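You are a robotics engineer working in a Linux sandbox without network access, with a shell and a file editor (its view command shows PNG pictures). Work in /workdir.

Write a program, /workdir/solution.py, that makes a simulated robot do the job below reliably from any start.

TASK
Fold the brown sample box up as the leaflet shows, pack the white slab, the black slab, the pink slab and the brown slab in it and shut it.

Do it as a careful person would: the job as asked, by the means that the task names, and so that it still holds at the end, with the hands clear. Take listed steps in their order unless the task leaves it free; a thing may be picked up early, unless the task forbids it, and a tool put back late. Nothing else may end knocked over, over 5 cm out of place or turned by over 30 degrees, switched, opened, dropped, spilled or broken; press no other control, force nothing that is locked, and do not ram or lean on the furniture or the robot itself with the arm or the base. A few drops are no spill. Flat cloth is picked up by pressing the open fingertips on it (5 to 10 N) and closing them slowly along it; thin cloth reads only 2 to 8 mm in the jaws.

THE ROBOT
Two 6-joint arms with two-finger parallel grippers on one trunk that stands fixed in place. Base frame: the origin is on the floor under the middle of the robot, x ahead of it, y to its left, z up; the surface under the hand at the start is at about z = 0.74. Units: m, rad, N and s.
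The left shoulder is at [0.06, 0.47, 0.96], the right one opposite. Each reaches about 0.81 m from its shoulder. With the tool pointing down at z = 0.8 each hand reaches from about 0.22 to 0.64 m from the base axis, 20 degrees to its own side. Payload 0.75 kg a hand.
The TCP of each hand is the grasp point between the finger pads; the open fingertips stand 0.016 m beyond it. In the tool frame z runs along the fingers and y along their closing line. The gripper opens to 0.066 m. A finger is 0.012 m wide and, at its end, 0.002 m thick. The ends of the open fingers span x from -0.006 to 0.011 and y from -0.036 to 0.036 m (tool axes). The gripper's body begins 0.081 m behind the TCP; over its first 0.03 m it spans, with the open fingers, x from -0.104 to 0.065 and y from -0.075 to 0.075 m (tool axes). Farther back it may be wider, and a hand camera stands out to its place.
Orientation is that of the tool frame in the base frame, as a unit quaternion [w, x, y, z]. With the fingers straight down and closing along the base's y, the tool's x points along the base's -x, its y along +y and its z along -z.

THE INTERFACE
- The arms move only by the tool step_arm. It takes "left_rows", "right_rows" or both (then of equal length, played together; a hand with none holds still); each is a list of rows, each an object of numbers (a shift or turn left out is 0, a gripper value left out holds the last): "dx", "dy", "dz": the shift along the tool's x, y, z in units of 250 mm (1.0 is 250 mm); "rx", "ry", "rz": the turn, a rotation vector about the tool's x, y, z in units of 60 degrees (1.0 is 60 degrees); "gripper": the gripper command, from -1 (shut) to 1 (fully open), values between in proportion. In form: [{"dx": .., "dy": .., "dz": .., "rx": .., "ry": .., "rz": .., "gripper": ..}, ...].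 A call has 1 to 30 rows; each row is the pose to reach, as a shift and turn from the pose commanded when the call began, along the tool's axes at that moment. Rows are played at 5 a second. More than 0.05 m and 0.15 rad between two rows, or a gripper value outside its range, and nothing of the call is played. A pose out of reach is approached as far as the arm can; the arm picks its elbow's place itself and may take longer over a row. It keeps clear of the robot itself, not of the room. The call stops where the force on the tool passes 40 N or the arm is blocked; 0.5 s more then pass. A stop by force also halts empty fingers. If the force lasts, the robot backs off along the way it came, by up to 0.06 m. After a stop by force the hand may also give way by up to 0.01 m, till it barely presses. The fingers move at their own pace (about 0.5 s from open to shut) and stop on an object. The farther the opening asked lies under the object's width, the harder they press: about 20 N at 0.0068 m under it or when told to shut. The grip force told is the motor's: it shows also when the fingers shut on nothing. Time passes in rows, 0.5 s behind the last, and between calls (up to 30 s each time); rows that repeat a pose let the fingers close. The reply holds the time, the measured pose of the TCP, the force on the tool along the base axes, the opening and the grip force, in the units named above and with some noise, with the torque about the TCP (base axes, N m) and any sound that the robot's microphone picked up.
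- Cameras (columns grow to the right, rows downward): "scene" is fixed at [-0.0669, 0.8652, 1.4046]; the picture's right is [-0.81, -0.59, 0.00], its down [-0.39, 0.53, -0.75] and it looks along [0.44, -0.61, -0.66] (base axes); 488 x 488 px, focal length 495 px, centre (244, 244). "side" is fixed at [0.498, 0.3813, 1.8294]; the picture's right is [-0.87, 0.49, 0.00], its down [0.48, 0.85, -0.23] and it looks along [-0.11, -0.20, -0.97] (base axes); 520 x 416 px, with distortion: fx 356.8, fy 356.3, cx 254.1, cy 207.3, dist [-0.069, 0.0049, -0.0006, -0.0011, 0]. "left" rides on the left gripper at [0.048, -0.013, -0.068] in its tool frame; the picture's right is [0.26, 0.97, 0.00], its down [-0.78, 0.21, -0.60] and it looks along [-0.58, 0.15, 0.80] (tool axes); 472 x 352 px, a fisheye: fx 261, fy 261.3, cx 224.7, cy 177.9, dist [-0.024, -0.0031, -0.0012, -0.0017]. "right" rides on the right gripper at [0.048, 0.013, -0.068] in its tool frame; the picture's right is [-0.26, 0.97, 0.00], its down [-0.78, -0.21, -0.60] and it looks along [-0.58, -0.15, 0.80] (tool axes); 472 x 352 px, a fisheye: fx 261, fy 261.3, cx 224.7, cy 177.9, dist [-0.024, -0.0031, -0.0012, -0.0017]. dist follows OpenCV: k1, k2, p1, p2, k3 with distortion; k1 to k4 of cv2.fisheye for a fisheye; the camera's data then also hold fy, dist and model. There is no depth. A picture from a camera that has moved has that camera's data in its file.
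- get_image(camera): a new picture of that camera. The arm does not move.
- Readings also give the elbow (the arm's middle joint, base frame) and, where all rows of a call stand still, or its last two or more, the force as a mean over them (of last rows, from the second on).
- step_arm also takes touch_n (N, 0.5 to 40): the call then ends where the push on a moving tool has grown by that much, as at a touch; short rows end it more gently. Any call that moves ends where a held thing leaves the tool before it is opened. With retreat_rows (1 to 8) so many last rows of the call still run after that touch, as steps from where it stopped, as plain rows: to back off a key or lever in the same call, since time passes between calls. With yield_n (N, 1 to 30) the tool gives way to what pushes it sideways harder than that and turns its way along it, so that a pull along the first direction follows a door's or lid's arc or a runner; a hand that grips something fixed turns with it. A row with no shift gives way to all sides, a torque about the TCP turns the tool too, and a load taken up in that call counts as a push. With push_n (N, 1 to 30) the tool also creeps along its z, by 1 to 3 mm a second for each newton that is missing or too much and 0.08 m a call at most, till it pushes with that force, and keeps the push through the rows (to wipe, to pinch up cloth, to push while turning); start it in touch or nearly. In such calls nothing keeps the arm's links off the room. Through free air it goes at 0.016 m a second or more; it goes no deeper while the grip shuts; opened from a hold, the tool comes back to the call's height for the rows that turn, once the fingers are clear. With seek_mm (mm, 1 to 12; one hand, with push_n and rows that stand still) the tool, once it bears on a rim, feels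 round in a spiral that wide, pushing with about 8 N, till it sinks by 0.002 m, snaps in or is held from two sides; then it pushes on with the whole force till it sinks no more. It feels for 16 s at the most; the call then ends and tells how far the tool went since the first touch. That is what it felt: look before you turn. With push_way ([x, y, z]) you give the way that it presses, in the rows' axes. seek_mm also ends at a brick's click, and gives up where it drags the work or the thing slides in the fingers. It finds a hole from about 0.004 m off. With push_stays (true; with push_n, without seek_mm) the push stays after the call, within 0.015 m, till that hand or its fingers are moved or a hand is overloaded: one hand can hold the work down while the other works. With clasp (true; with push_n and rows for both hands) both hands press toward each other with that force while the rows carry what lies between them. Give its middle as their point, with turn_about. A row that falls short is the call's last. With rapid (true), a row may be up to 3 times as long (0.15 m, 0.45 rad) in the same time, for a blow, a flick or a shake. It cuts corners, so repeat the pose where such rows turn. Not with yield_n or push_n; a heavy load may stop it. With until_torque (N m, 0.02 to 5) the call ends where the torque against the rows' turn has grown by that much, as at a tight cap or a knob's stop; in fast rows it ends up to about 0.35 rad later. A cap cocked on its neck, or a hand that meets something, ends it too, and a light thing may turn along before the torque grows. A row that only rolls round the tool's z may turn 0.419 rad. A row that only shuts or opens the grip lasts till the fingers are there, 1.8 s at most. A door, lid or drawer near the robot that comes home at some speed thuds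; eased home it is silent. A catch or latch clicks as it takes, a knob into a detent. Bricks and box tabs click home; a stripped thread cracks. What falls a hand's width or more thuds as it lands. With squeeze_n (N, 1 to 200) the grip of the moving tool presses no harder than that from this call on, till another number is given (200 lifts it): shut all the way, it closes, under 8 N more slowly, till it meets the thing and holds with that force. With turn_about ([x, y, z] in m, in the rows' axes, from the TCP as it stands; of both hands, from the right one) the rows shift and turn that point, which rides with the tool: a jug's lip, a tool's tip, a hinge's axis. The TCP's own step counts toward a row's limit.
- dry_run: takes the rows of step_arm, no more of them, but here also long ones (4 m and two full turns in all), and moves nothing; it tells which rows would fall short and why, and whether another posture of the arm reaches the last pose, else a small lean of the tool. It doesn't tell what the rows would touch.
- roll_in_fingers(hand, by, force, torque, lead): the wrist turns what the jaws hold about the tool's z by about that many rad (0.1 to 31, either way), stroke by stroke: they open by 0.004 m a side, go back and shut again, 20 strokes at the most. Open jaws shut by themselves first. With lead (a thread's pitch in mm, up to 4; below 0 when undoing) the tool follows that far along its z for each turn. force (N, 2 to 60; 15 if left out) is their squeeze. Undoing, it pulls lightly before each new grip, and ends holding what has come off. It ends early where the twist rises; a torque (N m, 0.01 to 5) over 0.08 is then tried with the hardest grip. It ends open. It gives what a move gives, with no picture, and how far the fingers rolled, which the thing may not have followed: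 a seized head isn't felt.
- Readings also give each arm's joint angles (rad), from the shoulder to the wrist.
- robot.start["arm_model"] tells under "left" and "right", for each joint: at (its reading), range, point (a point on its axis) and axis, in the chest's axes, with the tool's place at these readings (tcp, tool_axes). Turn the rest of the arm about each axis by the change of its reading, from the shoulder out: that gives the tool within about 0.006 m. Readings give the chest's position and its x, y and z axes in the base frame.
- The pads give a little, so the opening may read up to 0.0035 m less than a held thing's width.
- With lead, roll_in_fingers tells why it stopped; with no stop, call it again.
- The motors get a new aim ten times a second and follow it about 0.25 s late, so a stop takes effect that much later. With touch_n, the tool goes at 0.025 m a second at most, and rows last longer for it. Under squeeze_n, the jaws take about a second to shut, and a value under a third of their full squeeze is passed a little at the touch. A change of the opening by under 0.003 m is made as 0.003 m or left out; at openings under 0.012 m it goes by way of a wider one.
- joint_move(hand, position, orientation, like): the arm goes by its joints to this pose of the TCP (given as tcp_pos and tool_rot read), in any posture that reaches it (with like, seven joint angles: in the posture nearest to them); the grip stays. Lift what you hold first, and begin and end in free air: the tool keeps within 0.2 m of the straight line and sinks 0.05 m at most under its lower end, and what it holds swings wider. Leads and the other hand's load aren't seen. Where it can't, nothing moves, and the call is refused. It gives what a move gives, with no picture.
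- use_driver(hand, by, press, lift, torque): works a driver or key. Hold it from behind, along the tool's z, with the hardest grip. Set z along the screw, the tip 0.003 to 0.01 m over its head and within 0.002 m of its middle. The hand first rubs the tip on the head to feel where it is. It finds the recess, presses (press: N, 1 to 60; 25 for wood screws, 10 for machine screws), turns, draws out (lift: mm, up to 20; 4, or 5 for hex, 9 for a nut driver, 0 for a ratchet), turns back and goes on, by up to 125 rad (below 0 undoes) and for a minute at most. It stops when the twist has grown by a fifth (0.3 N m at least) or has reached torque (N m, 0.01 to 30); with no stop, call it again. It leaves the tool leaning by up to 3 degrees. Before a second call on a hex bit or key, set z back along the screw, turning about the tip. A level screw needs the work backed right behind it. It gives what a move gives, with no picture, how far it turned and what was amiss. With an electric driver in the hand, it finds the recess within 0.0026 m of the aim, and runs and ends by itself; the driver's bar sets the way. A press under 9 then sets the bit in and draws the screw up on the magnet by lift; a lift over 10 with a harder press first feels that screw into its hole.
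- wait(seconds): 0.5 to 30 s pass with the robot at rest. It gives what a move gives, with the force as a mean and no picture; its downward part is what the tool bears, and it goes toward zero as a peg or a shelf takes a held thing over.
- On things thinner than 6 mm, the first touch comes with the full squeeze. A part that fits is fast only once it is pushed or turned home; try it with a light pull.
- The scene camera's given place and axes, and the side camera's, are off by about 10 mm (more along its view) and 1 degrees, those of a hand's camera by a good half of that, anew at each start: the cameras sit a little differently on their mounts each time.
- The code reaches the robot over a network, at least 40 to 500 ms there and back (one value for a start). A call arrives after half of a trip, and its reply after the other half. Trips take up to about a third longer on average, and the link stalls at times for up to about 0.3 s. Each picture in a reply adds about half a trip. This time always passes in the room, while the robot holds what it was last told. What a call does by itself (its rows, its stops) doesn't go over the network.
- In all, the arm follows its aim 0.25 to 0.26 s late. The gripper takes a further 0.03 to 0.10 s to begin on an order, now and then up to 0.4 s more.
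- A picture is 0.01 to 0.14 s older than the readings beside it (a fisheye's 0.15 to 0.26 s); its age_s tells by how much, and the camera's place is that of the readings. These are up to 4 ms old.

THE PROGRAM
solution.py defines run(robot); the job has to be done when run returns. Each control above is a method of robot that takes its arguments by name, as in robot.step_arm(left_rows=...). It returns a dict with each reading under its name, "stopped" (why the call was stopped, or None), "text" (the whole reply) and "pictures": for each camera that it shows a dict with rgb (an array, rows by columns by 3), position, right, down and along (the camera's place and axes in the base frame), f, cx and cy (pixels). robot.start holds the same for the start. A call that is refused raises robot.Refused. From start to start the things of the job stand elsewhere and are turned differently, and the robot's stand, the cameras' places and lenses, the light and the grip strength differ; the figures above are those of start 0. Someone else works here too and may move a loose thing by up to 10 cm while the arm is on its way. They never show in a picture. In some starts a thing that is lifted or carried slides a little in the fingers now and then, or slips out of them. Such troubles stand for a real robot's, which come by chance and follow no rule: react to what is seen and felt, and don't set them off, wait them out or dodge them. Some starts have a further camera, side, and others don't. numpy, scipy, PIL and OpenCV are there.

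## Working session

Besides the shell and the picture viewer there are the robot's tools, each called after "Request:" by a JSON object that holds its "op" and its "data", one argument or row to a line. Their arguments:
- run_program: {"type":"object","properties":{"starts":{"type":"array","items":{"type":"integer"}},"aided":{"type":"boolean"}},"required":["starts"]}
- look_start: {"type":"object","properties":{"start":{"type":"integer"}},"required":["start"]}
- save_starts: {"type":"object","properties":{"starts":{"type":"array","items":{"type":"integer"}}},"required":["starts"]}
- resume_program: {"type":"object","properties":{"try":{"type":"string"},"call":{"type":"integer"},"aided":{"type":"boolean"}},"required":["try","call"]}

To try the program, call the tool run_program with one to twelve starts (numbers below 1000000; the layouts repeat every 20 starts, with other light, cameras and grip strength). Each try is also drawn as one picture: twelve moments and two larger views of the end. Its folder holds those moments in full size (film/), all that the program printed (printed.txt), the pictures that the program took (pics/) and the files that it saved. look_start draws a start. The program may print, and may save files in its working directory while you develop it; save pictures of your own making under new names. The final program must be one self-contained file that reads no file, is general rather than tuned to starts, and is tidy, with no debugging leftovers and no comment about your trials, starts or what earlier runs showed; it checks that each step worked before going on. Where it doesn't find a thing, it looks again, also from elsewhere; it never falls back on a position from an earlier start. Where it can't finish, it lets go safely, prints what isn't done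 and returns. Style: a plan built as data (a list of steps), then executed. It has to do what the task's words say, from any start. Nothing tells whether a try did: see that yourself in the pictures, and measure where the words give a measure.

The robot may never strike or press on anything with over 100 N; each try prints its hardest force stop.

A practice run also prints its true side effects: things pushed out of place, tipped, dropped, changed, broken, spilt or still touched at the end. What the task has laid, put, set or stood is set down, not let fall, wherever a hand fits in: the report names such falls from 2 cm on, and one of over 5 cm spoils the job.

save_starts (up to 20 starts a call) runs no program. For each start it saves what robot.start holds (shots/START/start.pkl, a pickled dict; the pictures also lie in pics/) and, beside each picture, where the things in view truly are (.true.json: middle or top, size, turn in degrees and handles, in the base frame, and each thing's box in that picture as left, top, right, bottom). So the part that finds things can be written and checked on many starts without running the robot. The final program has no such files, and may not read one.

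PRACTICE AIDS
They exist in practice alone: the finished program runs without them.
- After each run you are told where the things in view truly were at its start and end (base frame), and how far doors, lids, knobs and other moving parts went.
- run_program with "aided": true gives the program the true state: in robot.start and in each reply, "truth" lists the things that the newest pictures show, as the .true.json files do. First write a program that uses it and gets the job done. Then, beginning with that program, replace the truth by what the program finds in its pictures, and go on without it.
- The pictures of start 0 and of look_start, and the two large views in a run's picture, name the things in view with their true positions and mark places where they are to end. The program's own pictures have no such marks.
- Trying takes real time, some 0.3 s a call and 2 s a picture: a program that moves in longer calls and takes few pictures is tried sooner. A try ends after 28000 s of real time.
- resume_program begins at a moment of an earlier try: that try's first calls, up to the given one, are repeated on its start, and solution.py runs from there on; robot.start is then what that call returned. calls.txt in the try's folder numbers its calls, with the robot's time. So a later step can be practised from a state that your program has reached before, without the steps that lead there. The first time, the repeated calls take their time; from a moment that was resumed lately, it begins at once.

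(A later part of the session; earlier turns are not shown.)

```bash
cd /workdir/src; cat c_box.py f_scripts.py
```

```text
# ---------------------------------------------------------------- the blank

CARD = 0.003


def both(half):
    return half + [(-x, y) for x, y in half[::-1]]


def build_panels():
    """name: (parent, a point of its crease, the way out from the crease, outline), all in the flat blank."""
    panels = {
        "base": (None, (0, 0), (0, 1), both([(.0915, -.0965), (.0915, .0965)])),
        "front": ("base", (0, -.0965), (0, -1), both([(.0915, -.1476), (.0915, -.0965)])),
        "rim": ("front", (0, -.1476), (0, -1), both([(.088, -.1544), (.088, -.1476)])),
        "inner": ("rim", (0, -.1544), (0, -1), both([(.085, -.2035), (.0865, -.1544)])),
        "back": ("base", (0, .0965), (0, 1), both([(.088, .0965), (.088, .147)])),
        "lid": ("back", (0, .147), (0, 1), both([(.0868, .147), (.0868, .3295)])),
        "flap": ("lid", (0, .3295), (0, 1), both([(.082, .3295), (.070, .373)])),
    }
    for mark, s in (("+", 1), ("-", -1)):
        def mine(outline, t=1):
            return [(s * x, t * y) for x, y in outline][::s * t]
        panels["side" + mark] = ("base", (s * .0915, 0), (s, 0),
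                                 mine([(.0915, -.0933), (.1418, -.0933), (.1418, .0933), (.0915, .0933)]))
        for name, t in (("front ear", -1), ("back ear", 1)):
            panels[name + mark] = ("side" + mark, (s * .117, t * .0933), (0, t),
                                   mine([(.095, .0933), (.140, .0933), (.140, .135), (.130, .152), (.095, .152)], t))
        panels["wing" + mark] = ("lid", (s * .0868, .24), (s, 0),
                                 mine([(.0868, .153), (.106, .162), (.120, .178), (.130, .200), (.130, .3075),
                                       (.0868, .3245)]))
    return panels


PANELS = build_panels()
NAMES = list(PANELS)
CREASES = NAMES[1:]
# The creases that the tabs of the inner wall lock.
LOCKED = {"front": 90, "rim": 76, "inner": 103, "side+": 89, "side-": 89, "front ear+": 90, "front ear-": 90}


def fold(place, angles):
    """For each panel (R, t) that takes a point of the flat blank's middle plane to where it is now."""
    frames = {"base": (Rz(place[2]), np.array([place[0], place[1], TABLE + CARD / 2]))}
    for name in CREASES:
        parent, point, out, _ = PANELS[name]
        turn = Rx(angles[name] * out[1]) if out[1] else Ry(-angles[name] * out[0])
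        R, t = frames[parent]
        frames[name] = (R @ turn, t + R @ (flat(point) - turn @ flat(point)))
    return frames


class Shape:
    """The box at a place (x, y, turn) with its creases at given angles. Its own Y points to the lid."""

    def __init__(self, place, angles):
        self.place, self.angles = np.array(place, float), dict(angles)
        self.frames = fold(place, {name: math.radians(angle) for name, angle in angles.items()})

    def changed(self, angles=(), place=None):
        return Shape(self.place if place is None else place, {**self.angles, **dict(angles)})

    def may_give(self, name):
        """Whether a crease can shift by itself: it is not locked, and its panel does not lie flat on the table."""
        if name in LOCKED and self.angles["front"] > 80 or name == "base":
            return False
        return self.angles[name] > 5 or self.may_give(PANELS[name][0])

    def way(self, X, Y, Z=0.0):
        return Rz(self.place[2]) @ np.array([X, Y, Z], float)

    def point(self, X, Y, Z=0.0):
        return flat(self.place, TABLE) + self.way(X, Y, Z)

    def own(self, point):
        """A point's X and Y."""
        return (flat(point) - flat(self.place)) @ Rz(self.place[2])[:, :2]

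    def on(self, name, spot):
        R, t = self.frames[name]
        return R @ flat(spot) + t

    def crease(self, name):
        """A point of the crease, and the axis that folds it further."""
        parent, point, out, _ = PANELS[name]
        return self.on(parent, point), self.frames[parent][0] @ np.cross(flat(out), EZ)


def edge_marks(spacing=0.007):
    """Points along all cuts and creases: place, direction, panel, and whether it is on a crease."""
    def on_crease(name, a, b):
        _, point, out, _ = PANELS[name]
        return all(abs(np.dot(np.subtract(c, point), out)) < 1e-4 for c in (a, b))

    marks = []
    for index, (name, (parent, _, _, outline)) in enumerate(PANELS.items()):
        for a, b in zip(outline, outline[1:] + outline[:1]):
            if any(PANELS[child][0] == name and on_crease(child, a, b) for child in CREASES):
                continue
            count = int(math.dist(a, b) / spacing)
            for i in range(count):
                marks.append((flat(a) + (flat(b) - flat(a)) * (i + 0.5) / count, unit(flat(b) - flat(a)), index,
                              parent is not None and on_crease(name, a, b)))
    return [np.array(column) for column in zip(*marks)]


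MARK, MARK_ALONG, MARK_PANEL, MARK_CREASE = edge_marks()


def carry(frames, points, directions=False):
    R, t = (np.array(part)[MARK_PANEL] for part in zip(*(frames[name] for name in NAMES)))
    return np.einsum("nij,nj->ni", R, points) + (0 if directions else t)


def first_hit(frames, eye, points):
    """How far along the way from the eye to each point (1 at the point) a panel comes first."""
    nearest = np.full(len(points), np.inf)
    for name, (R, t) in frames.items():
        start, way = (eye - t) @ R, (points - eye) @ R
        share = -start[2] / np.where(np.abs(way[:, 2]) < 1e-9, 1e-9, way[:, 2])
        spot = start[:2] + way[:, :2] * share[:, None]
        corners = np.array(PANELS[name][3])
        side, off = np.roll(corners, -1, 0) - corners, spot[:, None] - corners
        inside = np.all(side[:, 0] * off[..., 1] - side[:, 1] * off[..., 0] >= 0, axis=1) & (share > 0)
        nearest = np.where(inside, np.minimum(nearest, share), nearest)
    return nearest


# ---------------------------------------------------------------- the slabs
# A slab's place is (x, y, turn of its short side, height of its foot).

SLAB_SIZE, BOARD = np.array([0.050, 0.070, 0.020]), 0.749
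# A slab's tints against the table's; the weights of the first two that set it apart from what it lies on;
# and its bed in the box.
Slab = namedtuple("Slab", "look apart bed")
SLABS = {"white": Slab((-0.11, -0.22, 0.25, 0.03), (4.8, -7.2), (0.036, 0.043)),
         "black": Slab((-0.11, -0.25, -1.0, 0.005), (4.0, -6.0), (-0.036, 0.043)),
         "pink": Slab((0.08, -0.18, -0.03, 0.03), (3.2, -4.4), (0.036, -0.037)),
         "brown": Slab((0.2, 0.02, -0.48, 0.005), (5.0, -3.0), (-0.036, -0.037))}
LOOK_SPREAD = (0.07, 0.11, 0.35, 0.015)


def slab_marks():
    """Points along the twelve edges, and the normals of the two faces that meet at each."""
    marks = []
    for axis, s, t in product(range(3), (-1, 1), (-1, 1)):
        along, a, b = np.roll(np.eye(3), -axis, 0)
        count = round(SLAB_SIZE[axis] / 0.006)
        for share in (np.arange(count) + 1) / (count + 1) - 0.5:
            marks.append(((along * share + (s * a + t * b + EZ) / 2) * SLAB_SIZE, (s * a, t * b)))
    return [np.array(column) for column in zip(*marks)]


SLAB_MARK, SLAB_FACES = slab_marks()


def on_slab(place, points):
    return points @ Rz(place[2]).T + flat(place, place[3])


# ---------------------------------------------------------------- scripts: the moves of each step
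# A script takes the box as it stands, s (1 or -1: which way round the tool is), and the place to leave the box at.
# It returns its moves and the box as it should be afterwards.

CARD_HELD, EAR_HELD, WALL_HELD, SLAB_HELD = (0.0008, 0.006), (0.035, 0.05), (0.005, 0.016), (0.044, 0.054)
SIDE_PLACE = {-1: (0.422, 0.33, 0.0), 1: (0.37, 0.33, 0.0)}
EAR_PLACE = {-1: (0.43, 0.34, 0.0), 1: (0.37, 0.33, 0.0)}
FRONT_PLACE = (0.36, 0.35, -0.05)
LID_PLACE = {-1: (0.425, 0.23, -0.02), 1: (0.385, 0.23, 0.0)}
PACK_PLACE = (0.375, 0.25, 0.0)
FRONT_MOST = 133
RELAY = (0.287, 0.075)


def named(panel, sx):
    return panel + ("+" if sx > 0 else "-")


def sprung(angle):
    """What is left of a fold when the card has sprung back."""
    return 0.55 * (angle - 11)


def tool(z, y):
    return np.array([np.cross(y, z), y, z]).T


def at(tip, R, gap, finger=0, press=0.0):
    """The pose that puts the tip of a finger (1 or -1), or the middle between the tips (0), at a point."""
    return Pose(tip - R @ np.array([TIP_X, finger * gap / 2, TIP]), R, gap, press)


def before(pose, distance):
    return pose._replace(p=pose.p - pose.R[:, 2] * distance, press=0.0)


def raised(pose, height):
    return pose._replace(p=pose.p + EZ * height)


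def arc(pose, crease, start, end, press=0.0):
    point, axis = crease
    turns = [turn(axis, a) for a in np.linspace(start, end, math.ceil(abs(end - start) / 5 + 1e-6) + 1)[1:]]
    return [Pose(point + M @ (pose.p - point), M @ pose.R, pose.gap, press) for M in turns]


def on_panel(box, s, name, spot, way):
    """The shut jaws on a panel's faces; the tips' spot and the fingers' way are given in the flat blank."""
    R = box.frames[name][0]
    return at(box.on(name, spot), tool(R @ unit(flat(way)), s * R[:, 2]), 0.0)


def pinch(pose, gap, distance, holds=CARD_HELD):
    opened = pose._replace(gap=gap)
    return [Move([before(opened, distance), opened], step=0.01), Move([pose] * 3, holds=holds)]


def held(path, holds=CARD_HELD):
    return Move(path, holds=holds)


def carried(pose, box, place):
    M = Rz(place[2] - box.place[2])
    return pose._replace(p=flat(place) + M @ (pose.p - flat(box.place)), R=M @ pose.R, press=0.0)


def release(pose, gap, distance):
    opened = pose._replace(gap=gap, press=0.0)
    return Move([opened, opened, before(opened, distance)])


def leave_at(place, box, moves, gap, distance=0.04):
    """The moves, then the box slid to its place and let go."""
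    there = carried(moves[-1].path[-1], box, place)
    return moves + [Move([there], step=0.012, turn=0.05, holds=moves[-1].holds), release(there, gap, distance)]


def drag_blank(box, s, place):
    """Slides the box along under the open fingertips."""
    pose = at(box.point(0, 0.03, CARD), tool(-EZ, s * box.way(0, 1)), OPEN)
    there = carried(pose, box, place)
    return [Move([before(pose, 0.03), pose, pose._replace(press=5)], step=0.006),
            Move([there._replace(press=5)], step=0.012, turn=0.05),
            Move([there, before(there, 0.03)])], box.changed(place=place)


def drag_by_side(box, s, place, sx):
    grip = on_panel(box, s, named("side", sx), (sx * 0.122, 0), (-sx, 0))
    return leave_at(place, box, pinch(grip, 0.025, 0.04), 0.02), box.changed(place=place)


def lift_side(box, s, place, sx):
    """The outer fingertip pushes the blank along by a back ear, which sets the inner one over the slit beside the
    ear. The jaws take the ear by its edges and roll the side up off the table."""
    side, push = named("side", sx), 0.006
    pushed = box.changed(place=[*box.point(-sx * push, 0)[:2], box.place[2]])

    def outer(X, lean, press=0.0):
        R = turn(box.way(0, sx), lean) @ tool(-EZ, s * box.way(sx, 0))
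        return at(box.point(sx * X, 0.122), R, 0.047, s, press)

    start, seat = outer(0.146, 8), outer(0.140 - push, 0.5, 6)
    roll = arc(seat._replace(gap=0.0), pushed.crease(side), 0, 52)
    roll = [raised(pose, 0.006 * (i + 1) / len(roll)) for i, pose in enumerate(roll)]
    loose = roll[-1]._replace(p=roll[-1].p + roll[-1].R[:, 1] * s * 0.003)
    return [Move([raised(start, 0.02), start, outer(0.146, 8, 3), outer(0.141 - push, 8, 3), seat], step=0.004, turn=0.03),
            Move([seat._replace(gap=0.0)] * 2, squeeze=22, holds=EAR_HELD),
            Move(roll, squeeze=22, holds=EAR_HELD),
            release(loose, 0.05, 0.04)], pushed.changed({side: sprung(50)})


def scoop(box, s, name, width, slope, depth, lean=0, slack=0.006, holds=CARD_HELD):
    """The moves that close the jaws round a slanting panel's edge, so that it rises to the slope of the fingers."""
    hinge, axis = box.crease(name)
    out = box.frames[PANELS[name][0]][0] @ flat(PANELS[name][2])
    up = turn(axis, slope) @ out
    under = np.cross(up, axis)
    R, now = turn(under, lean) @ tool(-up, s * under), min(box.angles[name], slope)
    deep = min(depth, ((hinge + turn(axis, now) @ out * width)[2] - TABLE - 0.004) / up[2])

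    def closing(angle, slack=0.0):
        edge, slant = hinge + turn(axis, angle) @ out * width, math.radians(slope - angle)
        gap = min(OPEN, deep * abs(math.tan(slant)) + CARD / math.cos(slant) + 2 * slack)
        return at(edge - up * deep + under * (slack + CARD / 2 * math.cos(slant)), R, gap, s)

    start, path = closing(now, slack), [closing(angle) for angle in np.linspace(now, slope, 7)]
    return [Move([before(start, deep + 0.015), start], step=0.01),
            Move(path + [path[-1]._replace(gap=0.0)] * 2, step=0.008, holds=holds)]


def raise_side(box, s, place, sx, lean):
    """Takes the lifted side by its very edge, and folds it so far that the jaws can get a deeper hold."""
    side, upright, edge_held = named("side", sx), 85, (CARD_HELD[0], 0.016)
    moves = scoop(box, s, side, 0.0503, upright, 0.016, lean, holds=edge_held)
    grip, crease = moves[-1].path[-1], box.crease(side)
    moves += [held(arc(grip, crease, 0, 115 - upright) + arc(grip, crease, 115 - upright, 68 - upright), edge_held)]
    return moves + [release(moves[-1].path[-1], 0.036, 0.03)], box.changed({side: 45})


def fold_side(box, s, place, sx, lean):
    """Brings the box to its place and overfolds the side; it springs back a little less each time."""
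    side, upright, moved = named("side", sx), 85, box.changed(place=SIDE_PLACE[sx])
    moves = scoop(box, s, side, 0.0503, upright, 0.023, lean)
    grip, crease = carried(moves[-1].path[-1], box, moved.place), moved.crease(side)
    cycle = arc(grip, crease, 78 - upright, 143 - upright, 3) + arc(grip, crease, 143 - upright, 78 - upright)
    moves += [Move([grip], step=0.012, turn=0.05, holds=CARD_HELD)] + [held(cycle)] * 4
    return leave_at(place, moved, moves, 0.03), box.changed({side: 78}, place)


def fold_ear(box, s, place, sx, sy):
    """A front ear is left with enough spring to keep it against the front wall while that is folded over it."""
    ear, most = named("back ear" if sy > 0 else "front ear", sx), 163 if sy > 0 else FRONT_MOST
    grip, crease, now = on_panel(box, s, ear, (sx * 0.125, sy * 0.138), (-sx, 0)), box.crease(ear), box.angles[ear]
    moves = pinch(grip, 0.025, 0.03) + [held(arc(grip, crease, 0, most - now)),
                                        held(arc(grip, crease, most - now, sprung(most) + 6 - now))]
    return leave_at(place, box, moves, 0.02), box.changed({ear: sprung(most)}, place)


def lift_front(box, s, place, sx):
    """Tips the box forward over the front crease by a front ear, so that the table lifts the front wall."""
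    ear, crease = named("front ear", sx), box.crease("front")
    grip = on_panel(box, s, ear, (sx * 0.112, -0.116), box.frames[ear][0].T @ -EZ)
    squaring = arc(grip, box.crease(ear), 0, 92 - box.angles[ear])
    moves = pinch(grip, 0.025, 0.04) + [held(squaring + arc(squaring[-1], crease, 0, -56, 5)),
                                        held(arc(squaring[-1], crease, -56, 0, 5) + squaring[::-1])]
    return leave_at(place, box, moves, 0.02), box.changed({"front": sprung(53)}, place)


def raise_front(box, s, place):
    """Takes the lifted front wall from its free end and folds it up against the ears; not so far if the jaws cannot
    yet get well past the wall top's crease."""
    slope, crease, most = 42, box.crease("front"), 104 if box.angles["front"] > 27 else 90
    moves = scoop(box, s, "front", 0.107, slope, 0.074)
    grip = moves[-1].path[-1]
    moves += [held(arc(grip, crease, 0, most - slope, 2)), held(arc(grip, crease, most - slope, 50 - slope))]
    return leave_at(place, box, moves, 0.02, 0.08), box.changed({"front": sprung(most - 10)}, place)


def on_inner_wall(box, s, angles, along, lean, gap, finger=0, press=0.0):
    """The tips, or one tip, `along` the inner wall with front wall, wall top and inner wall at these angles."""
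    shape = box.changed(zip(("front", "rim", "inner"), angles))
    R = shape.frames["inner"][0]
    tip = shape.on("inner", (0, PANELS["inner"][1][1] - along)) - R[:, 2] * abs(finger) * CARD / 2
    return at(tip, turn(box.way(-1, 0), lean) @ tool(-EZ, s * box.way(0, -1)), gap, s * finger, press)


def curled(box, s, start, end, along, press=0.0):
    return [on_inner_wall(box, s, angles, along, sum(angles) - 90, 0.0, 0, press)
            for angles in np.linspace(start, end, 9)[1:]]


def front_angles(box):
    return [box.angles[name] for name in ("front", "rim", "inner")]


def fold_rim(box, s, place):
    """Grips across the inner wall's crease, so that only the wall top's crease can bend, and curls it over."""
    along, now = -0.0045, front_angles(box)
    grip = on_inner_wall(box, s, now, along, sum(now) - 90, 0.0)
    keys = [now, (88, 12, 0), (90, 71, 0), (50, 33, 2)]
    moves = pinch(grip, 0.02, 0.065) + [held(curled(box, s, a, b, along, 1)) for a, b in zip(keys, keys[1:])]
    return moves + [release(moves[-1].path[-1], 0.02, 0.065)], box.changed({"front": 46, "rim": 31, "inner": 0})


def fold_inner_wall(box, s, place):
    """Curls the wall over the ears and changes from the outer finger to the inner one while holding it down. Then
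    squeezes the inner wall against the front wall, leaning so that the tabs can drop into their slots."""
    now, near, far = front_angles(box), 0.020, 0.033
    on_wall = partial(on_inner_wall, box, s)

    def astride(height, lean, gap, press=0.0):
        R = turn(box.way(-1, 0), lean) @ tool(-EZ, s * box.way(0, -1))
        return at(box.point(0, -0.098, height), R, gap, s, press)

    def squeezing(*poses):
        return Move([pose._replace(gap=0.0) for pose in poses], step=0.003, turn=0.04)

    return pinch(on_wall(now, near, sum(now) - 90, 0.0), 0.024, 0.045) + [
        held(curled(box, s, now, (87, 65, 11), near, 1)),
        Move([on_wall((87, 70, 10), near, 70, 0.014, 1, 4)] * 2),
        Move([on_wall((89, 79, 10), near, 35, 0.030, 1, 6), on_wall((90, 86, 11), near, -15, 0.036, 1, 8)],
             in_step=True),
        Move([on_wall((90, 86, 11), near, -15, 0.013, 1, 8)], step=0.0018, in_step=True),
        Move([on_wall((90, 86, 11), near, 7, 0.013, 1, 8), on_wall((90, 87, 13), far, 20, 0.013, -1, 7)]),
        Move([on_wall((90, 87, 13), far, 20, 0.058, -1, 7)], step=0.0018, in_step=True),
        Move([on_wall((90, 88, 28), far, 3, 0.050, -1, 8), on_wall((90, 88, 36), far, 0, 0.042, -1, 8),
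              on_wall((90, 88, 52), far, 0, 0.032, -1, 8)], step=0.003, in_step=True),
        Move([astride(0.028, 0, 0.028), astride(0.016, 0, 0.026)], step=0.003, turn=0.04),
        squeezing(astride(0.016, 0, 0.022), astride(0.017, -6, 0.02), astride(0.017, -9, 0.014)),
        squeezing(astride(0.016, 0, 0.010, 5), astride(0.015, 10, 0.010, 10)),
        Move([astride(0.011, 10, 0.021, 6)] * 2, step=0.001),
        release(astride(0.012, 10, 0.021), 0.04, 0.05),
    ], box.changed(LOCKED)


def press_rim(box, s, place):
    """Presses the wall top with both fingertips till the tabs click into their slots."""
    pose = at(box.point(0, -0.0925, 0.055), tool(-EZ, s * box.way(1, 0)), OPEN)
    return [Move([before(pose, 0.02), pose], step=0.01),
            Move([pose._replace(press=10)] * 2), Move([pose._replace(press=21)] * 2),
            Move([pose, before(pose, 0.03)])], box.changed({"rim": 90, "inner": 90})


def raise_back(box, s, place):
    """Tips the box backward over the back crease by its front wall, with the crease just off the table."""
    grip, crease = at(box.point(0, -0.093, 0.018), tool(-EZ, s * box.way(0, -1)), 0.0), box.crease("back")
    tipping = [raised(pose, 0.004) for pose in arc(grip, crease, 0, -90)]
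    stages = [tipping[:9], tipping[8:11], tipping[10:13], tipping[12:], tipping[::-1] + [grip]]
    moves = pinch(grip, 0.035, 0.05, WALL_HELD) + [held(stage + stage[-1:], WALL_HELD) for stage in stages]
    return leave_at(place, box, moves, 0.04, 0.05), box.changed({**LOCKED, "back": 23}, place)


def raise_wing(box, s, place, sx):
    wing = named("wing", sx)
    grip = on_panel(box, s, wing, (sx * 0.110, 0.290), (-sx * 0.05, -1))
    crease, now = box.crease(wing), box.angles[wing]
    moves = pinch(grip, 0.035, 0.04) + [held(arc(grip, crease, 0, 95 - now)),
                                        held(arc(grip, crease, 95 - now, 46 - now))]
    return moves + [release(moves[-1].path[-1], 0.025, 0.04)], box.changed({wing: 44})


def overfold(box, s, place, sx):
    """Lays the lid on the table and folds a wing as far as the jaws can. Then the jaws open and the hand rises
    upright, while the outer fingertip presses the wing flat."""
    wing, depth = named("wing", sx), 0.014
    slope = max(78, box.angles[wing])

    def pose(lift, angle, hand, gap=0.0, press=0.0):
        shape = box.changed({"back": box.angles["back"] * lift, "lid": box.angles["lid"] * lift, wing: angle})
        R = shape.frames[wing][0]
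        tip = shape.on(wing, (sx * (0.130 - depth), 0.24)) - R[:, 2] * bool(gap) * CARD / 2
        R = turn(shape.crease(wing)[1], hand - angle) @ tool(-sx * R[:, 0], -s * R[:, 2])
        return at(tip, R, gap, s * bool(gap), press)

    moves = scoop(box, s, wing, 0.0432, slope, depth, slack=0.011) + [
        held([pose(1 - k, angle, angle) for k, angle in np.linspace((0, slope), (1, 90), 7)[1:]]),
        held([pose(0, angle, angle, 0.0, 3) for angle in np.linspace(90, 145, 12)[1:]]),
        Move([pose(0, 158, 141, 0.012, 9)], step=0.004, in_step=True),
        Move([pose(0, 163, 115, 0.018, 9)], step=0.004, in_step=True),
        Move([pose(0, 170, 92, 0.028, 9)], step=0.004, in_step=True),
        Move([pose(0, 180, 92, 0.028, 10)] * 2, step=0.004),
        Move([pose(0, angle, 92, 0.028, press) for angle, press in ((165, 6), (145, 4), (125, 2), (105, 1))], step=0.006),
        held([pose(0, 92, 92)] * 3),
        held([pose(k, 92, 92) for k in np.linspace(0, 1, 6)[1:]])]
    return leave_at(place, box, moves, 0.03), box.changed({wing: 91}, place)


def raise_flap(box, s, place):
    """Folds the flap no farther than square: its spring is what will keep the lid shut."""
    slope, crease = 30, box.crease("flap")
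    moves = scoop(box, s, "flap", 0.0432, slope, 0.02, slack=0.012)
    grip = moves[-1].path[-1]
    moves += [held(arc(grip, crease, 0, 102 - slope)), held(arc(grip, crease, 102 - slope, 58 - slope))]
    return leave_at(place, box, moves, 0.03), box.changed({"flap": 52}, place)


def shut_lid(box, s, place):
    """The rear finger pushes the lid over, the front finger tucks the flap in, and the lid is pressed home."""
    side, (back, lid, flap) = box.way(1, 0), (box.angles[name] for name in ("back", "lid", "flap"))

    def pushing(back, lid, lean=0, gap=OPEN, press=0.0, behind=0.0):
        corner = box.changed({"back": back, "lid": lid}).crease("flap")[0]
        tip = corner + turn(side, max(90, back + lid)) @ box.way(0, -0.020, -CARD / 2 - behind)
        return at(tip, turn(side, lean) @ tool(-EZ, s * box.way(0, 1)), gap, s, press)

    def tucking(lid, flap, down):
        span = turn(side, 88 + lid) @ (box.way(0, 0.020, CARD / 2) + turn(side, flap) @ box.way(0, down, -CARD / 2))
        return pushing(88, lid, math.degrees(math.atan2(-span[2], span @ box.way(0, -1))), np.linalg.norm(span))

    start, home = pushing(back, lid, behind=0.012), pushing(88, 92, 0, 0.05)
    return [Move([before(start, 0.07), start], step=0.015),
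            Move([pushing(angle, lid) for angle in np.linspace(back, 88, 10)], step=0.015),
            Move([pushing(88, angle) for angle in np.linspace(lid, 72, 12)], step=0.015),
            Move([tucking(72, flap - 10, 0.031)], step=0.005),
            Move([tucking(72, flap, 0.031), tucking(72, 75, 0.031)], step=0.003, turn=0.04, in_step=True),
            Move([tucking(73, 102, 0.031)], step=0.003, turn=0.04, in_step=True),
            Move([tucking(78, 102, 0.028)], step=0.003, turn=0.04, in_step=True),
            Move([tucking(82, 99, 0.021)], step=0.003, in_step=True),
            Move([pushing(88, 84, 20, 0.04), pushing(88, 86, 0, 0.05)], step=0.004, in_step=True),
            Move([home._replace(press=6), home._replace(press=10), home._replace(press=10)], step=0.004),
            Move([home, raised(home, 0.02)], step=0.005),
            Move([raised(home, 0.21)._replace(gap=OPEN)])], box.changed({"back": 86, "lid": 94, "flap": 86})


def across_slab(place, s, lean, roll):
    """The shut jaws across a slab's short side, leaning about its short and its long axis."""
    short, long, _ = Rz(place[2]).T
    R = turn(short, lean) @ turn(long, roll) @ tool(-EZ, s * short)
    return at(flat(place, place[3] + 0.0105 + abs(roll) / 3000) + R[:, 2] * 0.005, R, 0.0)


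def take_slab(place, clear, s, lean, roll):
    """Grips a slab and lifts its foot to the height `clear`."""
    grip = across_slab(place, s, lean, roll)
    return pinch(grip, OPEN, 0.065, SLAB_HELD) + [Move([raised(grip, clear - place[3])], step=0.012, holds=SLAB_HELD)]


def set_slab(goal, clear, s, lean, roll):
    """Carries the slab over to the goal and sets it down there."""
    down = across_slab(goal, s, lean, roll)
    return [Move([raised(down, clear - goal[3])], step=0.02, holds=SLAB_HELD),
            Move([raised(down, 0.008), down._replace(press=2), down._replace(press=2)], step=0.008, holds=SLAB_HELD),
            release(down, 0.06, 0.065)]
```

```bash
cd /workdir/src; cat g_work.py h_job.py i_plan.py
```

```text
# ---------------------------------------------------------------- carrying scripts out

DOWN = np.diag([-1.0, 1.0, -1.0])
LOW_THINGS = 0.775
HIGH = {"left": Pose(np.array([0.33, 0.28, 1.06]), Ry(0.25) @ DOWN, OPEN),
        "right": Pose(np.array([0.33, -0.30, 1.0]), DOWN, OPEN)}


class Worker:
    """Takes the hands to where scripts begin, and plays the scripts."""

    def __init__(self, robot):
        self.world = World()
        self.body = Body(robot, self.world)
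        self.arms = self.body.arms
        self.doubts = []

    def picture(self, camera):
        picture = self.body.robot.get_image(camera=camera)["pictures"][camera]
        return View(camera, picture, *((self.arms[camera].q, self.arms[camera].gap) if camera in HANDS else ()))

    def box_points(self):
        """Points of the box, and of the other shapes that it may have till it has been seen again."""
        return np.vstack([carry(shape.frames, MARK)[::3] for shape in [self.world.box] + self.doubts])

    def clearance(self, pose, box_points):
        """How far the gripper is above everything that stands on the table."""
        points = hull(pose)
        near = np.linalg.norm(points[:, None, :2] - box_points[:, :2], axis=2) < 0.07
        return min(np.min(points[:, 2] - np.where(near, box_points[:, 2], LOW_THINGS).max(1).clip(LOW_THINGS)),
                   0.1 - 50 * max(cramped(pose), on_platform(pose)))

    def route(self, hand, q):
        """The lowest poses over the hand and over the posture q that a straight way in the joints joins freely."""
        arm, box_points = self.arms[hand], self.box_points()
        ends = []
        for start in (arm.last.q, q):
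            poses, qs = [arm.pose_at(start, arm.last.gap)], [start]
            for _ in range(14):
                pose = raised(poses[-1], 0.02)
                while not arm.postures(pose):
                    pose = pose._replace(p=pose.p + 0.005 * unit(SHOULDER[hand] - pose.p + HAND * pose.R[:, 2]))
                poses.append(pose)
            lowest = next((i for i, pose in enumerate(poses) if self.clearance(pose, box_points) > 0.02), 14)
            ends.append([(pose, arm.follow(poses[:i + 1], start)[-1]) for i, pose in enumerate(poses) if i >= lowest])
        ways = []
        for (i, (up, qa)), (j, (over, qb)) in product(*(list(enumerate(end))[::2] for end in ends)):
            if leeway(np.array([qa, qb])) > 0.02:
                free = min(self.clearance(arm.pose_at(between_q, OPEN), box_points)
                           for between_q in np.linspace(qa, qb, 13))
                ways.append((max(0, 0.02 - free) * 1000 + i + j, up, qb))
                if ways[-1][0] == 0:
                    break
        if not ways:
            raise Failed("the %s hand has no way there" % hand)
        return min(ways, key=lambda way: way[0])[1:]

    def reach(self, hand, pose, q):
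        """Up, across and down to the pose, in the posture q."""
        arm = self.arms[hand]
        up, across = self.route(hand, q)
        if np.linalg.norm(up.p - arm.aim.p) > 0.005:
            self.body.play(hand, Move([up]))
        self.body.travel(hand, across)
        self.body.play(hand, Move([arm.aim._replace(gap=pose.gap), pose, pose]))
        arm.trim()

    def choose(self, hand, scripts, easy=0.0):
        """Of several ways to do a thing (each a list of moves), the one that suits the arm, and its first posture."""
        cost, index, q = self.arms[hand].easiest(scripts, easy)
        if cost > 8:
            raise NoRoom("the %s hand has no room to work there" % hand)
        return index, q

    def go(self, hand, poses):
        """Goes to the first of the poses that suits the arm."""
        for pose in poses:
            cost, _, q = self.arms[hand].easiest([[Move([pose])]])
            if cost < 2:
                return self.reach(hand, pose, q)
        raise Failed("the %s hand has no room to look from there" % hand)

    def let_go(self, hand):
        """Opens the jaws and draws them back; where they are caught, opens them wider and draws them up."""
        arm = self.arms[hand]
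        try:
            self.body.play(hand, release(arm.aim, min(OPEN, max(arm.gap + 0.01, 0.02)), 0.04))
        except Failed:
            pose = arm.aim._replace(gap=min(OPEN, arm.gap + 0.015))
            self.body.play(hand, Move([pose, pose, raised(pose, 0.05)], step=0.01))

    def play(self, hand, moves):
        try:
            for move in moves:
                self.body.play(hand, move)
        except Failed:
            self.let_go(hand)
            raise

    def view_of(self, hand, target, heading, height=0.15):
        """A picture of a point, with the fingers straight down and the camera looking along the heading."""
        box_points = self.box_points()

        def pose_for(heading):
            for rise in np.arange(0, 0.2, 0.02):
                p = target + Rz(heading) @ np.array([-0.68, 0, 1]) * (height + rise)
                pose = Pose(np.r_[np.clip(p[0], 0.27, 0.52), p[1:]], Rz(heading) @ DOWN, OPEN)
                if self.clearance(pose, box_points) > 0.025:
                    break
            return pose

        poses = [pose_for(heading + change) for change in (0, 0.3, -0.3, 0.6, -0.6)]
        self.go(hand, [pose._replace(p=pose.p + k * (HIGH[hand].p - pose.p)) for k in (0, 0.3, 0.6) for pose in poses])
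        return self.picture(hand)


# ---------------------------------------------------------------- the job

HEADINGS = np.radians([-45, 45, 135])
LEANS = {"left": [(0, 0), (8, 0), (-8, 0), (20, 0), (-20, 0)],
         "right": [(lean * a, roll * b) for roll in (0, 7, 12) for lean in (10, 20, 31)
                   for a in (1, -1) for b in (1, -1)[:1 + roll]]}


class Job(Worker):
    """Finds the things, does the steps, and sees how they came out."""

    def __init__(self, robot):
        super().__init__(robot)
        self.moved, self.packed = False, set()

    # ------------------------------------------------------------ finding the box

    def find_blank(self):
        """Finds the flat blank, and on it the errors of the left arm and of the cameras."""
        world = self.world
        self.go("right", [HIGH["right"]])
        for _ in range(3):
            scene = self.picture("scene")
            world.search([scene], np.array([0.39, 0.24, 0.1]), 0.2, 0.8, 0.01, 0.06)
            world.fit([scene], {"box": (world.x["box"], (0.05, 0.05, 0.1)), "scene": (0, LENS_SPREAD)}, (6, 4, 3, 2))
            views = []
            for X, Y, Z, heading, lean in ((0, 0, .16, 0, (0, 0)), (0, -.08, .10, -1.2, (.35, 0)),
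                                           (-.04, .08, .10, -1.9, (-.3, .2)), (0, .2, .10, -.6, (-.3, -.3)),
                                           (.02, 0, .09, .6, (0, -.4)), (-.06, -.03, .09, -.3, (.2, .3))):
                p, R = world.box.point(X, Y, Z), rot(flat(lean)) @ Rz(heading) @ DOWN
                p[0] = np.clip(p[0], 0.29, 0.46)
                self.go("left", [Pose(p + k * (HIGH["left"].p - p), R, OPEN) for k in (0, 0.2, 0.4, 0.7)])
                views.append(self.picture("left"))
            world.learn_mount(views)
            world.search(views[:3], world.x["box"], 0.05, 0.15, 0.005, 0.03)
            fit = world.fit(views, {"box": (world.x["box"].copy(), (0.05, 0.05, 0.1)), "left": (0, ARM_SPREAD)},
                            (24, 16, 12, 8, 5, 3, 2))
            if fit.share > 0.8:
                world.fit([scene], {"box": (world.x["box"].copy(), 1e-5), "scene": (0, LENS_SPREAD)}, (10, 6, 4, 3, 2))
                return fit
            world.x.update(left=np.zeros(11), scene=np.zeros(6))
            self.go("left", [HIGH["left"]])
        raise Lost("the flat box is not to be seen")

    def find_box(self, guesses):
        """From high up, finds roughly where the box stands; returns the guesses of its shape, moved there."""
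        world = self.world
        self.doubts = [guess.changed(place=guess.place + (x, y, 0))
                       for guess in guesses[:2] for x, y in product((-0.05, 0.05), repeat=2)] + guesses
        self.go("left", [HIGH["left"]])
        views, middle, found = [self.picture("scene"), self.picture("left")], np.mean([g.place for g in guesses], 0), []
        for guess in guesses[:2]:
            world.box = guess
            found.append((world.search(views, middle, 0.18, 0.8, 0.01, 0.06), world.x["box"]))
        return [guess.changed(place=max(found, key=lambda f: f[0])[1]) for guess in guesses]

    def survey(self, guesses, loose=(), sure=True):
        """Looks at the box from all round and fits its place and shape."""
        middle = np.mean([np.mean(PANELS[name][3], 0)[1] for name in loose or ["base"]])
        for least in (0.82, 0.75, 0.6):
            self.doubts = guesses = guesses if sure else self.find_box(guesses)
            self.world.box = guesses[0]
            target = guesses[0].point(0, np.clip(0.8 * middle, -0.04, 0.2), 0.02 + 0.05 * (middle > 0.15))
            views = [self.view_of("left", target, heading) for heading in HEADINGS]
            if self.world.settle(views, guesses, loose).share > least:
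                self.doubts = []
                return views
            sure = False
        raise Lost("the box is not to be seen")

    def look_closely(self):
        """From just before a script begins: whether the box is still there."""
        world, box = self.world, self.world.box
        fit = world.fit([self.picture("left")], {"box": (box.place, (0.002, 0.002, 0.01))}, (8, 5, 3, 2))
        there = fit.share > 0.55 and math.dist(box.place[:2], world.x["box"][:2]) < 0.008
        if not there:
            world.box = box
        return there

    # ------------------------------------------------------------ folding

    def fold(self, scripts, loose, leave, sprung_back=None):
        """Carries out, with the left hand, the one of the scripts that suits it, and looks at the outcome.
        `sprung_back` holds the angles that the creases go to where the fold does not hold."""
        scripts = [partial(script, s=s, place=leave) for script in scripts for s in (1, -1)]
        was = self.world.box
        index, q = self.choose("left", [script(was)[0] for script in scripts])
        first = scripts[index](was)[0][0].path[0]
        try:
            self.reach("left", first, q)
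            if not self.look_closely() and not self.moved:
                raise Failed("the box is not where it was")
        except Failed:
            self.survey([was], sure=False)
            self.moved = math.dist(was.place[:2], self.world.x["box"][:2]) < 0.005
            raise
        self.moved, was = False, self.world.box
        moves, after = scripts[index](was)
        undone = was.changed(sprung_back or {})
        try:
            self.play("left", moves)
        except Failed:
            self.survey([undone, after, was], loose, sure=False)
            raise
        self.survey([after, undone.changed(place=after.place)], loose)

    def slide(self, place):
        sides = [partial(drag_by_side, sx=sx) for sx in (1, -1) if self.world.box.angles[named("side", sx)] > 60]
        self.fold(sides or [drag_blank], (), place)

    def put_in_place(self, place):
        """Slides the box to where a step needs it, if it stands far from there."""
        off = self.world.x["box"] - place
        if math.hypot(*off[:2]) > 0.022 or abs(off[2]) > 0.12:
            self.slide(place)

    def effort(self, sx):
        """How awkward it is to lift and bend this side where the box stands."""
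        lifted = self.world.box.changed({named("side", sx): 22})
        lifts = [lift_side(lifted, s, None, sx)[0] for s in (1, -1)]
        folds = [raise_side(lifted, s, None, sx, lean)[0] for s in (1, -1) for lean in (0, 15, -15)]
        return max(self.arms["left"].easiest(lifts)[0], self.arms["left"].easiest(folds)[0])

    def lift(self, step, leave, sx):
        if self.effort(sx) > 3:
            self.put_in_place(step.place)
        self.fold([partial(lift_side, sx=sx)], [named("side", sx)], leave)

    def stand_up(self, step, leave, sx, script):
        try:
            self.fold([partial(script, sx=sx, lean=lean) for lean in (0, 15, -15)], [named("side", sx)], leave)
        except NoRoom:
            self.slide(step.place)
            raise

    def bend(self, step, leave, scripts, loose, sprung_back=None):
        self.put_in_place(step.place)
        try:
            self.fold(scripts, loose, leave, sprung_back=sprung_back)
        except NoRoom:
            self.slide(step.place)
            raise

    def lock(self, step, leave):
        self.bend(step, leave, [fold_inner_wall], ["front", "rim", "inner"], {"front": 48, "rim": 43, "inner": 20})
        if self.world.box.angles["front"] > 80:
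            self.world.box = self.world.box.changed(LOCKED)

    def is_bent(self, **least):
        return all(self.world.box.angles[name] > angle for name, angle in least.items())

    # ------------------------------------------------------------ packing

    def find_slabs(self, step, leave):
        """Finds the slabs on their board, and on them the errors of the right arm and its camera."""
        world, views = self.world, []
        self.go("left", [HIGH["left"]])
        world.x["right"] = np.zeros(11)
        for x, y, heading in ((0.31, -0.10, 0.9), (0.33, -0.10, 0.0), (0.36, -0.23, -0.2)):
            self.go("right", [Pose(np.array([x, y, 1.0]), Rz(heading) @ DOWN, OPEN)])
            views.append(self.picture("right"))
        world.learn_mount(views)
        found = {name: max((world.spot_slab(view, name, (0.47, -0.15), 0.25) for view in views), key=lambda f: f[0])[1]
                 for name in SLABS}
        middle = np.median(list(found.values()), 0)
        for heading, lean in ((0.9, -0.25), (-0.6, -0.1), (0.2, -0.45)):
            R = Rz(heading) @ Ry(lean) @ DOWN
            p = flat(middle, BOARD) - 0.17 * R @ unit([-0.25, 0, 1])
            self.go("right", [Pose(p + k * (HIGH["right"].p - p), R, OPEN) for k in (0, 0.2, 0.4, 0.6)])
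            views.append(self.picture("right"))
        world.learn_mount(views)
        world.x.update(found)
        priors = {name: (place.copy(), (0.05, 0.05, 0.3, 0.0005)) for name, place in found.items()}
        fit = world.fit(views[1:], dict(priors, right=(0, ARM_SPREAD)), (24, 16, 12, 8, 5, 3, 2))
        if fit.share < 0.6:
            for name in SLABS:
                del world.x[name]
            raise Failed("the slabs are not clearly seen")
        return fit

    def knows_slabs(self):
        return all(name in self.world.x for name in SLABS)

    def see_slab(self, hand, name):
        """Looks for the slab round the place where it should be; returns how far it lies from there."""
        world, view, old = self.world, self.picture(hand), self.world.x[name]
        score, place = world.spot_slab(view, name, old, 0.12, old[3])
        if score < 0.25:
            raise Failed("the %s slab is not where it should be" % name)
        world.x[name] = np.r_[place[:2], old[2] + wrapped(place[2] - old[2], math.pi), old[3]]
        world.fit([view], {name: (world.x[name].copy(), (0.02, 0.02, 0.2, 0.005))})
        return math.dist(old[:2], world.x[name][:2])

    def seek_slab(self, name, places):
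        """Looks for a slab round each of the places in turn, from higher up and from two sides."""
        world = self.world
        for place in places:
            hand, other = HANDS if place[1] > 0.03 else HANDS[::-1]
            self.go(other, [HIGH[other]])
            views = [self.view_of(hand, flat(place, TABLE), heading + 0.7 * SIGNS[hand][0], 0.17)
                     for heading in (-0.6, 0.6)]
            score, found = max((world.spot_slab(view, name, place, 0.16, TABLE + CARD) for view in views),
                               key=lambda f: f[0])
            if score > 0.3:
                world.x[name] = found
                if world.fit(views, {name: (found.copy(), (0.02, 0.02, 0.2, 0.01))}).share > 0.4:
                    return
        raise Lost("the %s slab is not to be seen" % name)

    def carry_slab(self, hand, name, goal, clear):
        """Takes a slab to the goal, and sees that it lies there."""
        world, arm, origin = self.world, self.arms[hand], self.world.x[name]
        grips = [(goal + (0, 0, half, 0), dict(clear=clear, s=s, lean=lean, roll=roll))
                 for lean, roll in LEANS[hand] for s in (1, -1) for half in (0, math.pi)]
        index, q = self.choose(hand, (take_slab(origin, **way) + set_slab(end, **way) for end, way in grips), 1.2)
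        goal, way = grips[index]
        try:
            self.reach(hand, take_slab(origin, **way)[0].path[0], q)
            if self.see_slab(hand, name) > 0.015:
                return self.carry_slab(hand, name, goal, clear)
            origin = world.x[name]
            try:
                for move in take_slab(origin, **way) + set_slab(goal, **way):
                    self.body.play(hand, move)
            except Failed:
                if SLAB_HELD[0] < arm.gap < SLAB_HELD[1]:
                    self.play(hand, [Move([raised(arm.aim, 0.02)])] + set_slab(origin, **way))
                else:
                    self.let_go(hand)
                raise
            world.x[name] = goal
            self.see_slab(hand, name)
        except Failed:
            self.seek_slab(name, [arm.aim.p, origin, goal])
            raise

    def fetch(self, step, leave, name):
        """The right hand sets the slab down within the left hand's reach."""
        self.go("right", [HIGH["right"]])
        self.survey([self.world.box])
        self.put_in_place(step.place)
        self.go("left", [HIGH["left"]])
        self.carry_slab("right", name, np.array([*RELAY, 0, TABLE]), 0.783)

    def is_fetched(self, name):
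        return self.world.x[name][1] > RELAY[1] - 0.04

    def pack(self, step, leave, name):
        self.go("right", [HIGH["right"]])
        self.survey([self.world.box])
        box = self.world.box
        self.carry_slab("left", name, np.r_[box.point(*SLABS[name].bed)[:2], box.place[2], TABLE + CARD], 0.812)
        if math.dist(self.world.box.own(self.world.x[name]), SLABS[name].bed) < 0.015:
            self.packed.add(name)

    def is_packed(self, name):
        return name in self.packed

    def shut(self, step, leave):
        self.survey([self.world.box], ["back", "lid", "flap"])
        self.bend(step, leave, [shut_lid], ["back", "lid"], {"back": 48, "lid": 54})


# ---------------------------------------------------------------- the plan

# A step: its stage, its title, where the box is to stand for it, how it is done, and how it is told that it is done.
Step = namedtuple("Step", "stage title place do done")
TRIES = 6


def bent(crease, least):
    return partial(Job.is_bent, **{crease: least})


def bending(stage, title, place, scripts, creases, least):
    """A step that is done when the first of its creases stands at more than the least angle."""
    return Step(stage, title, place, partial(Job.bend, scripts=scripts, loose=creases), bent(creases[0], least))


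def plan():
    """The job in the leaflet's order."""
    steps, where = [], {-1: "near", 1: "far"}
    for sx in (1, -1):
        side = named("side", sx)
        steps += [Step("sides", "lift the %s side" % where[sx], SIDE_PLACE[sx], partial(Job.lift, sx=sx),
                       bent(side, 14))]
        steps += [Step("sides", "%s the %s side up" % (verb, where[sx]), SIDE_PLACE[sx],
                       partial(Job.stand_up, sx=sx, script=script), bent(side, least))
                  for verb, script, least in (("bend", raise_side, 31), ("fold", fold_side, 68))]
    for sx, (sy, ear) in product((-1, 1), ((-1, "front ear"), (1, "back ear"))):
        steps += [bending("ears", "fold the %s %s in" % (where[sx], ear), EAR_PLACE[sx],
                          [partial(fold_ear, sx=sx, sy=sy)], [named(ear, sx)], 65 + 10 * sy)]
    steps += [
        bending("front", "lift the front wall", FRONT_PLACE, [partial(lift_front, sx=sx) for sx in (-1, 1)], ["front"], 17),
        bending("front", "raise the front wall", FRONT_PLACE, [raise_front], ["front"], 41),
        bending("front", "fold the wall top over", FRONT_PLACE, [fold_rim], ["rim", "front"], 25),
        Step("front", "fold the inner wall down", FRONT_PLACE, Job.lock, bent("front", 80)),
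        bending("back", "raise the back wall", FRONT_PLACE, [raise_back], ["back", "lid"], 13),
        Step("back", "press the tabs home", LID_PLACE[1], partial(Job.bend, scripts=[press_rim], loose=["back", "lid"]),
             bent("rim", 84))]
    steps += [bending("lid", "raise the %s wing" % where[sx], LID_PLACE[sx], [partial(raise_wing, sx=sx)],
                      [named("wing", sx)], 33) for sx in (1, -1)]
    steps += [bending("lid", "fold the flap in", LID_PLACE[-1], [raise_flap], ["flap"], 40)]
    steps += [bending("lid", "fold the %s wing in" % where[sx], LID_PLACE[sx], [partial(overfold, sx=sx)],
                      [named("wing", sx)], 83) for sx in (-1, 1)]
    steps += [Step("slabs", "find the slabs", PACK_PLACE, Job.find_slabs, Job.knows_slabs)]
    for name in SLABS:
        steps += [Step(name, "fetch the %s slab" % name, PACK_PLACE, partial(Job.fetch, name=name),
                       partial(Job.is_fetched, name=name)),
                  Step(name, "pack the %s slab" % name, PACK_PLACE, partial(Job.pack, name=name),
                       partial(Job.is_packed, name=name))]
    return steps + [Step("shut", "shut the lid", PACK_PLACE, Job.shut, partial(Job.is_bent, back=75, lid=82))]


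def execute(job, steps):
    """Stage by stage, takes up the first step that is not done; `steps` keeps what remains."""
    tries = Counter()
    while steps:
        stage = [step for step in steps if step.stage == steps[0].stage]
        step = next((step for step in stage if not step.done(job)), None)
        if step is None:
            del steps[:len(stage)]
            continue
        tries[step.title] += 1
        if tries[step.title] > TRIES:
            raise Failed("could not %s" % step.title)
        try:
            step.do(job, step, (steps[steps.index(step) + 1:] or [step])[0].place)
        except Failed as trouble:
            print("Trouble at '%s': %s" % (step.title, trouble))


def run(robot):
    job, steps = Job(robot), plan()
    try:
        job.find_blank()
        execute(job, steps)
        print("The box is folded, packed and shut.")
    except (Failed, Lost) as trouble:
        print("Stopped: %s. Not done: %s." % (trouble, "; ".join(step.title for step in steps)))
```

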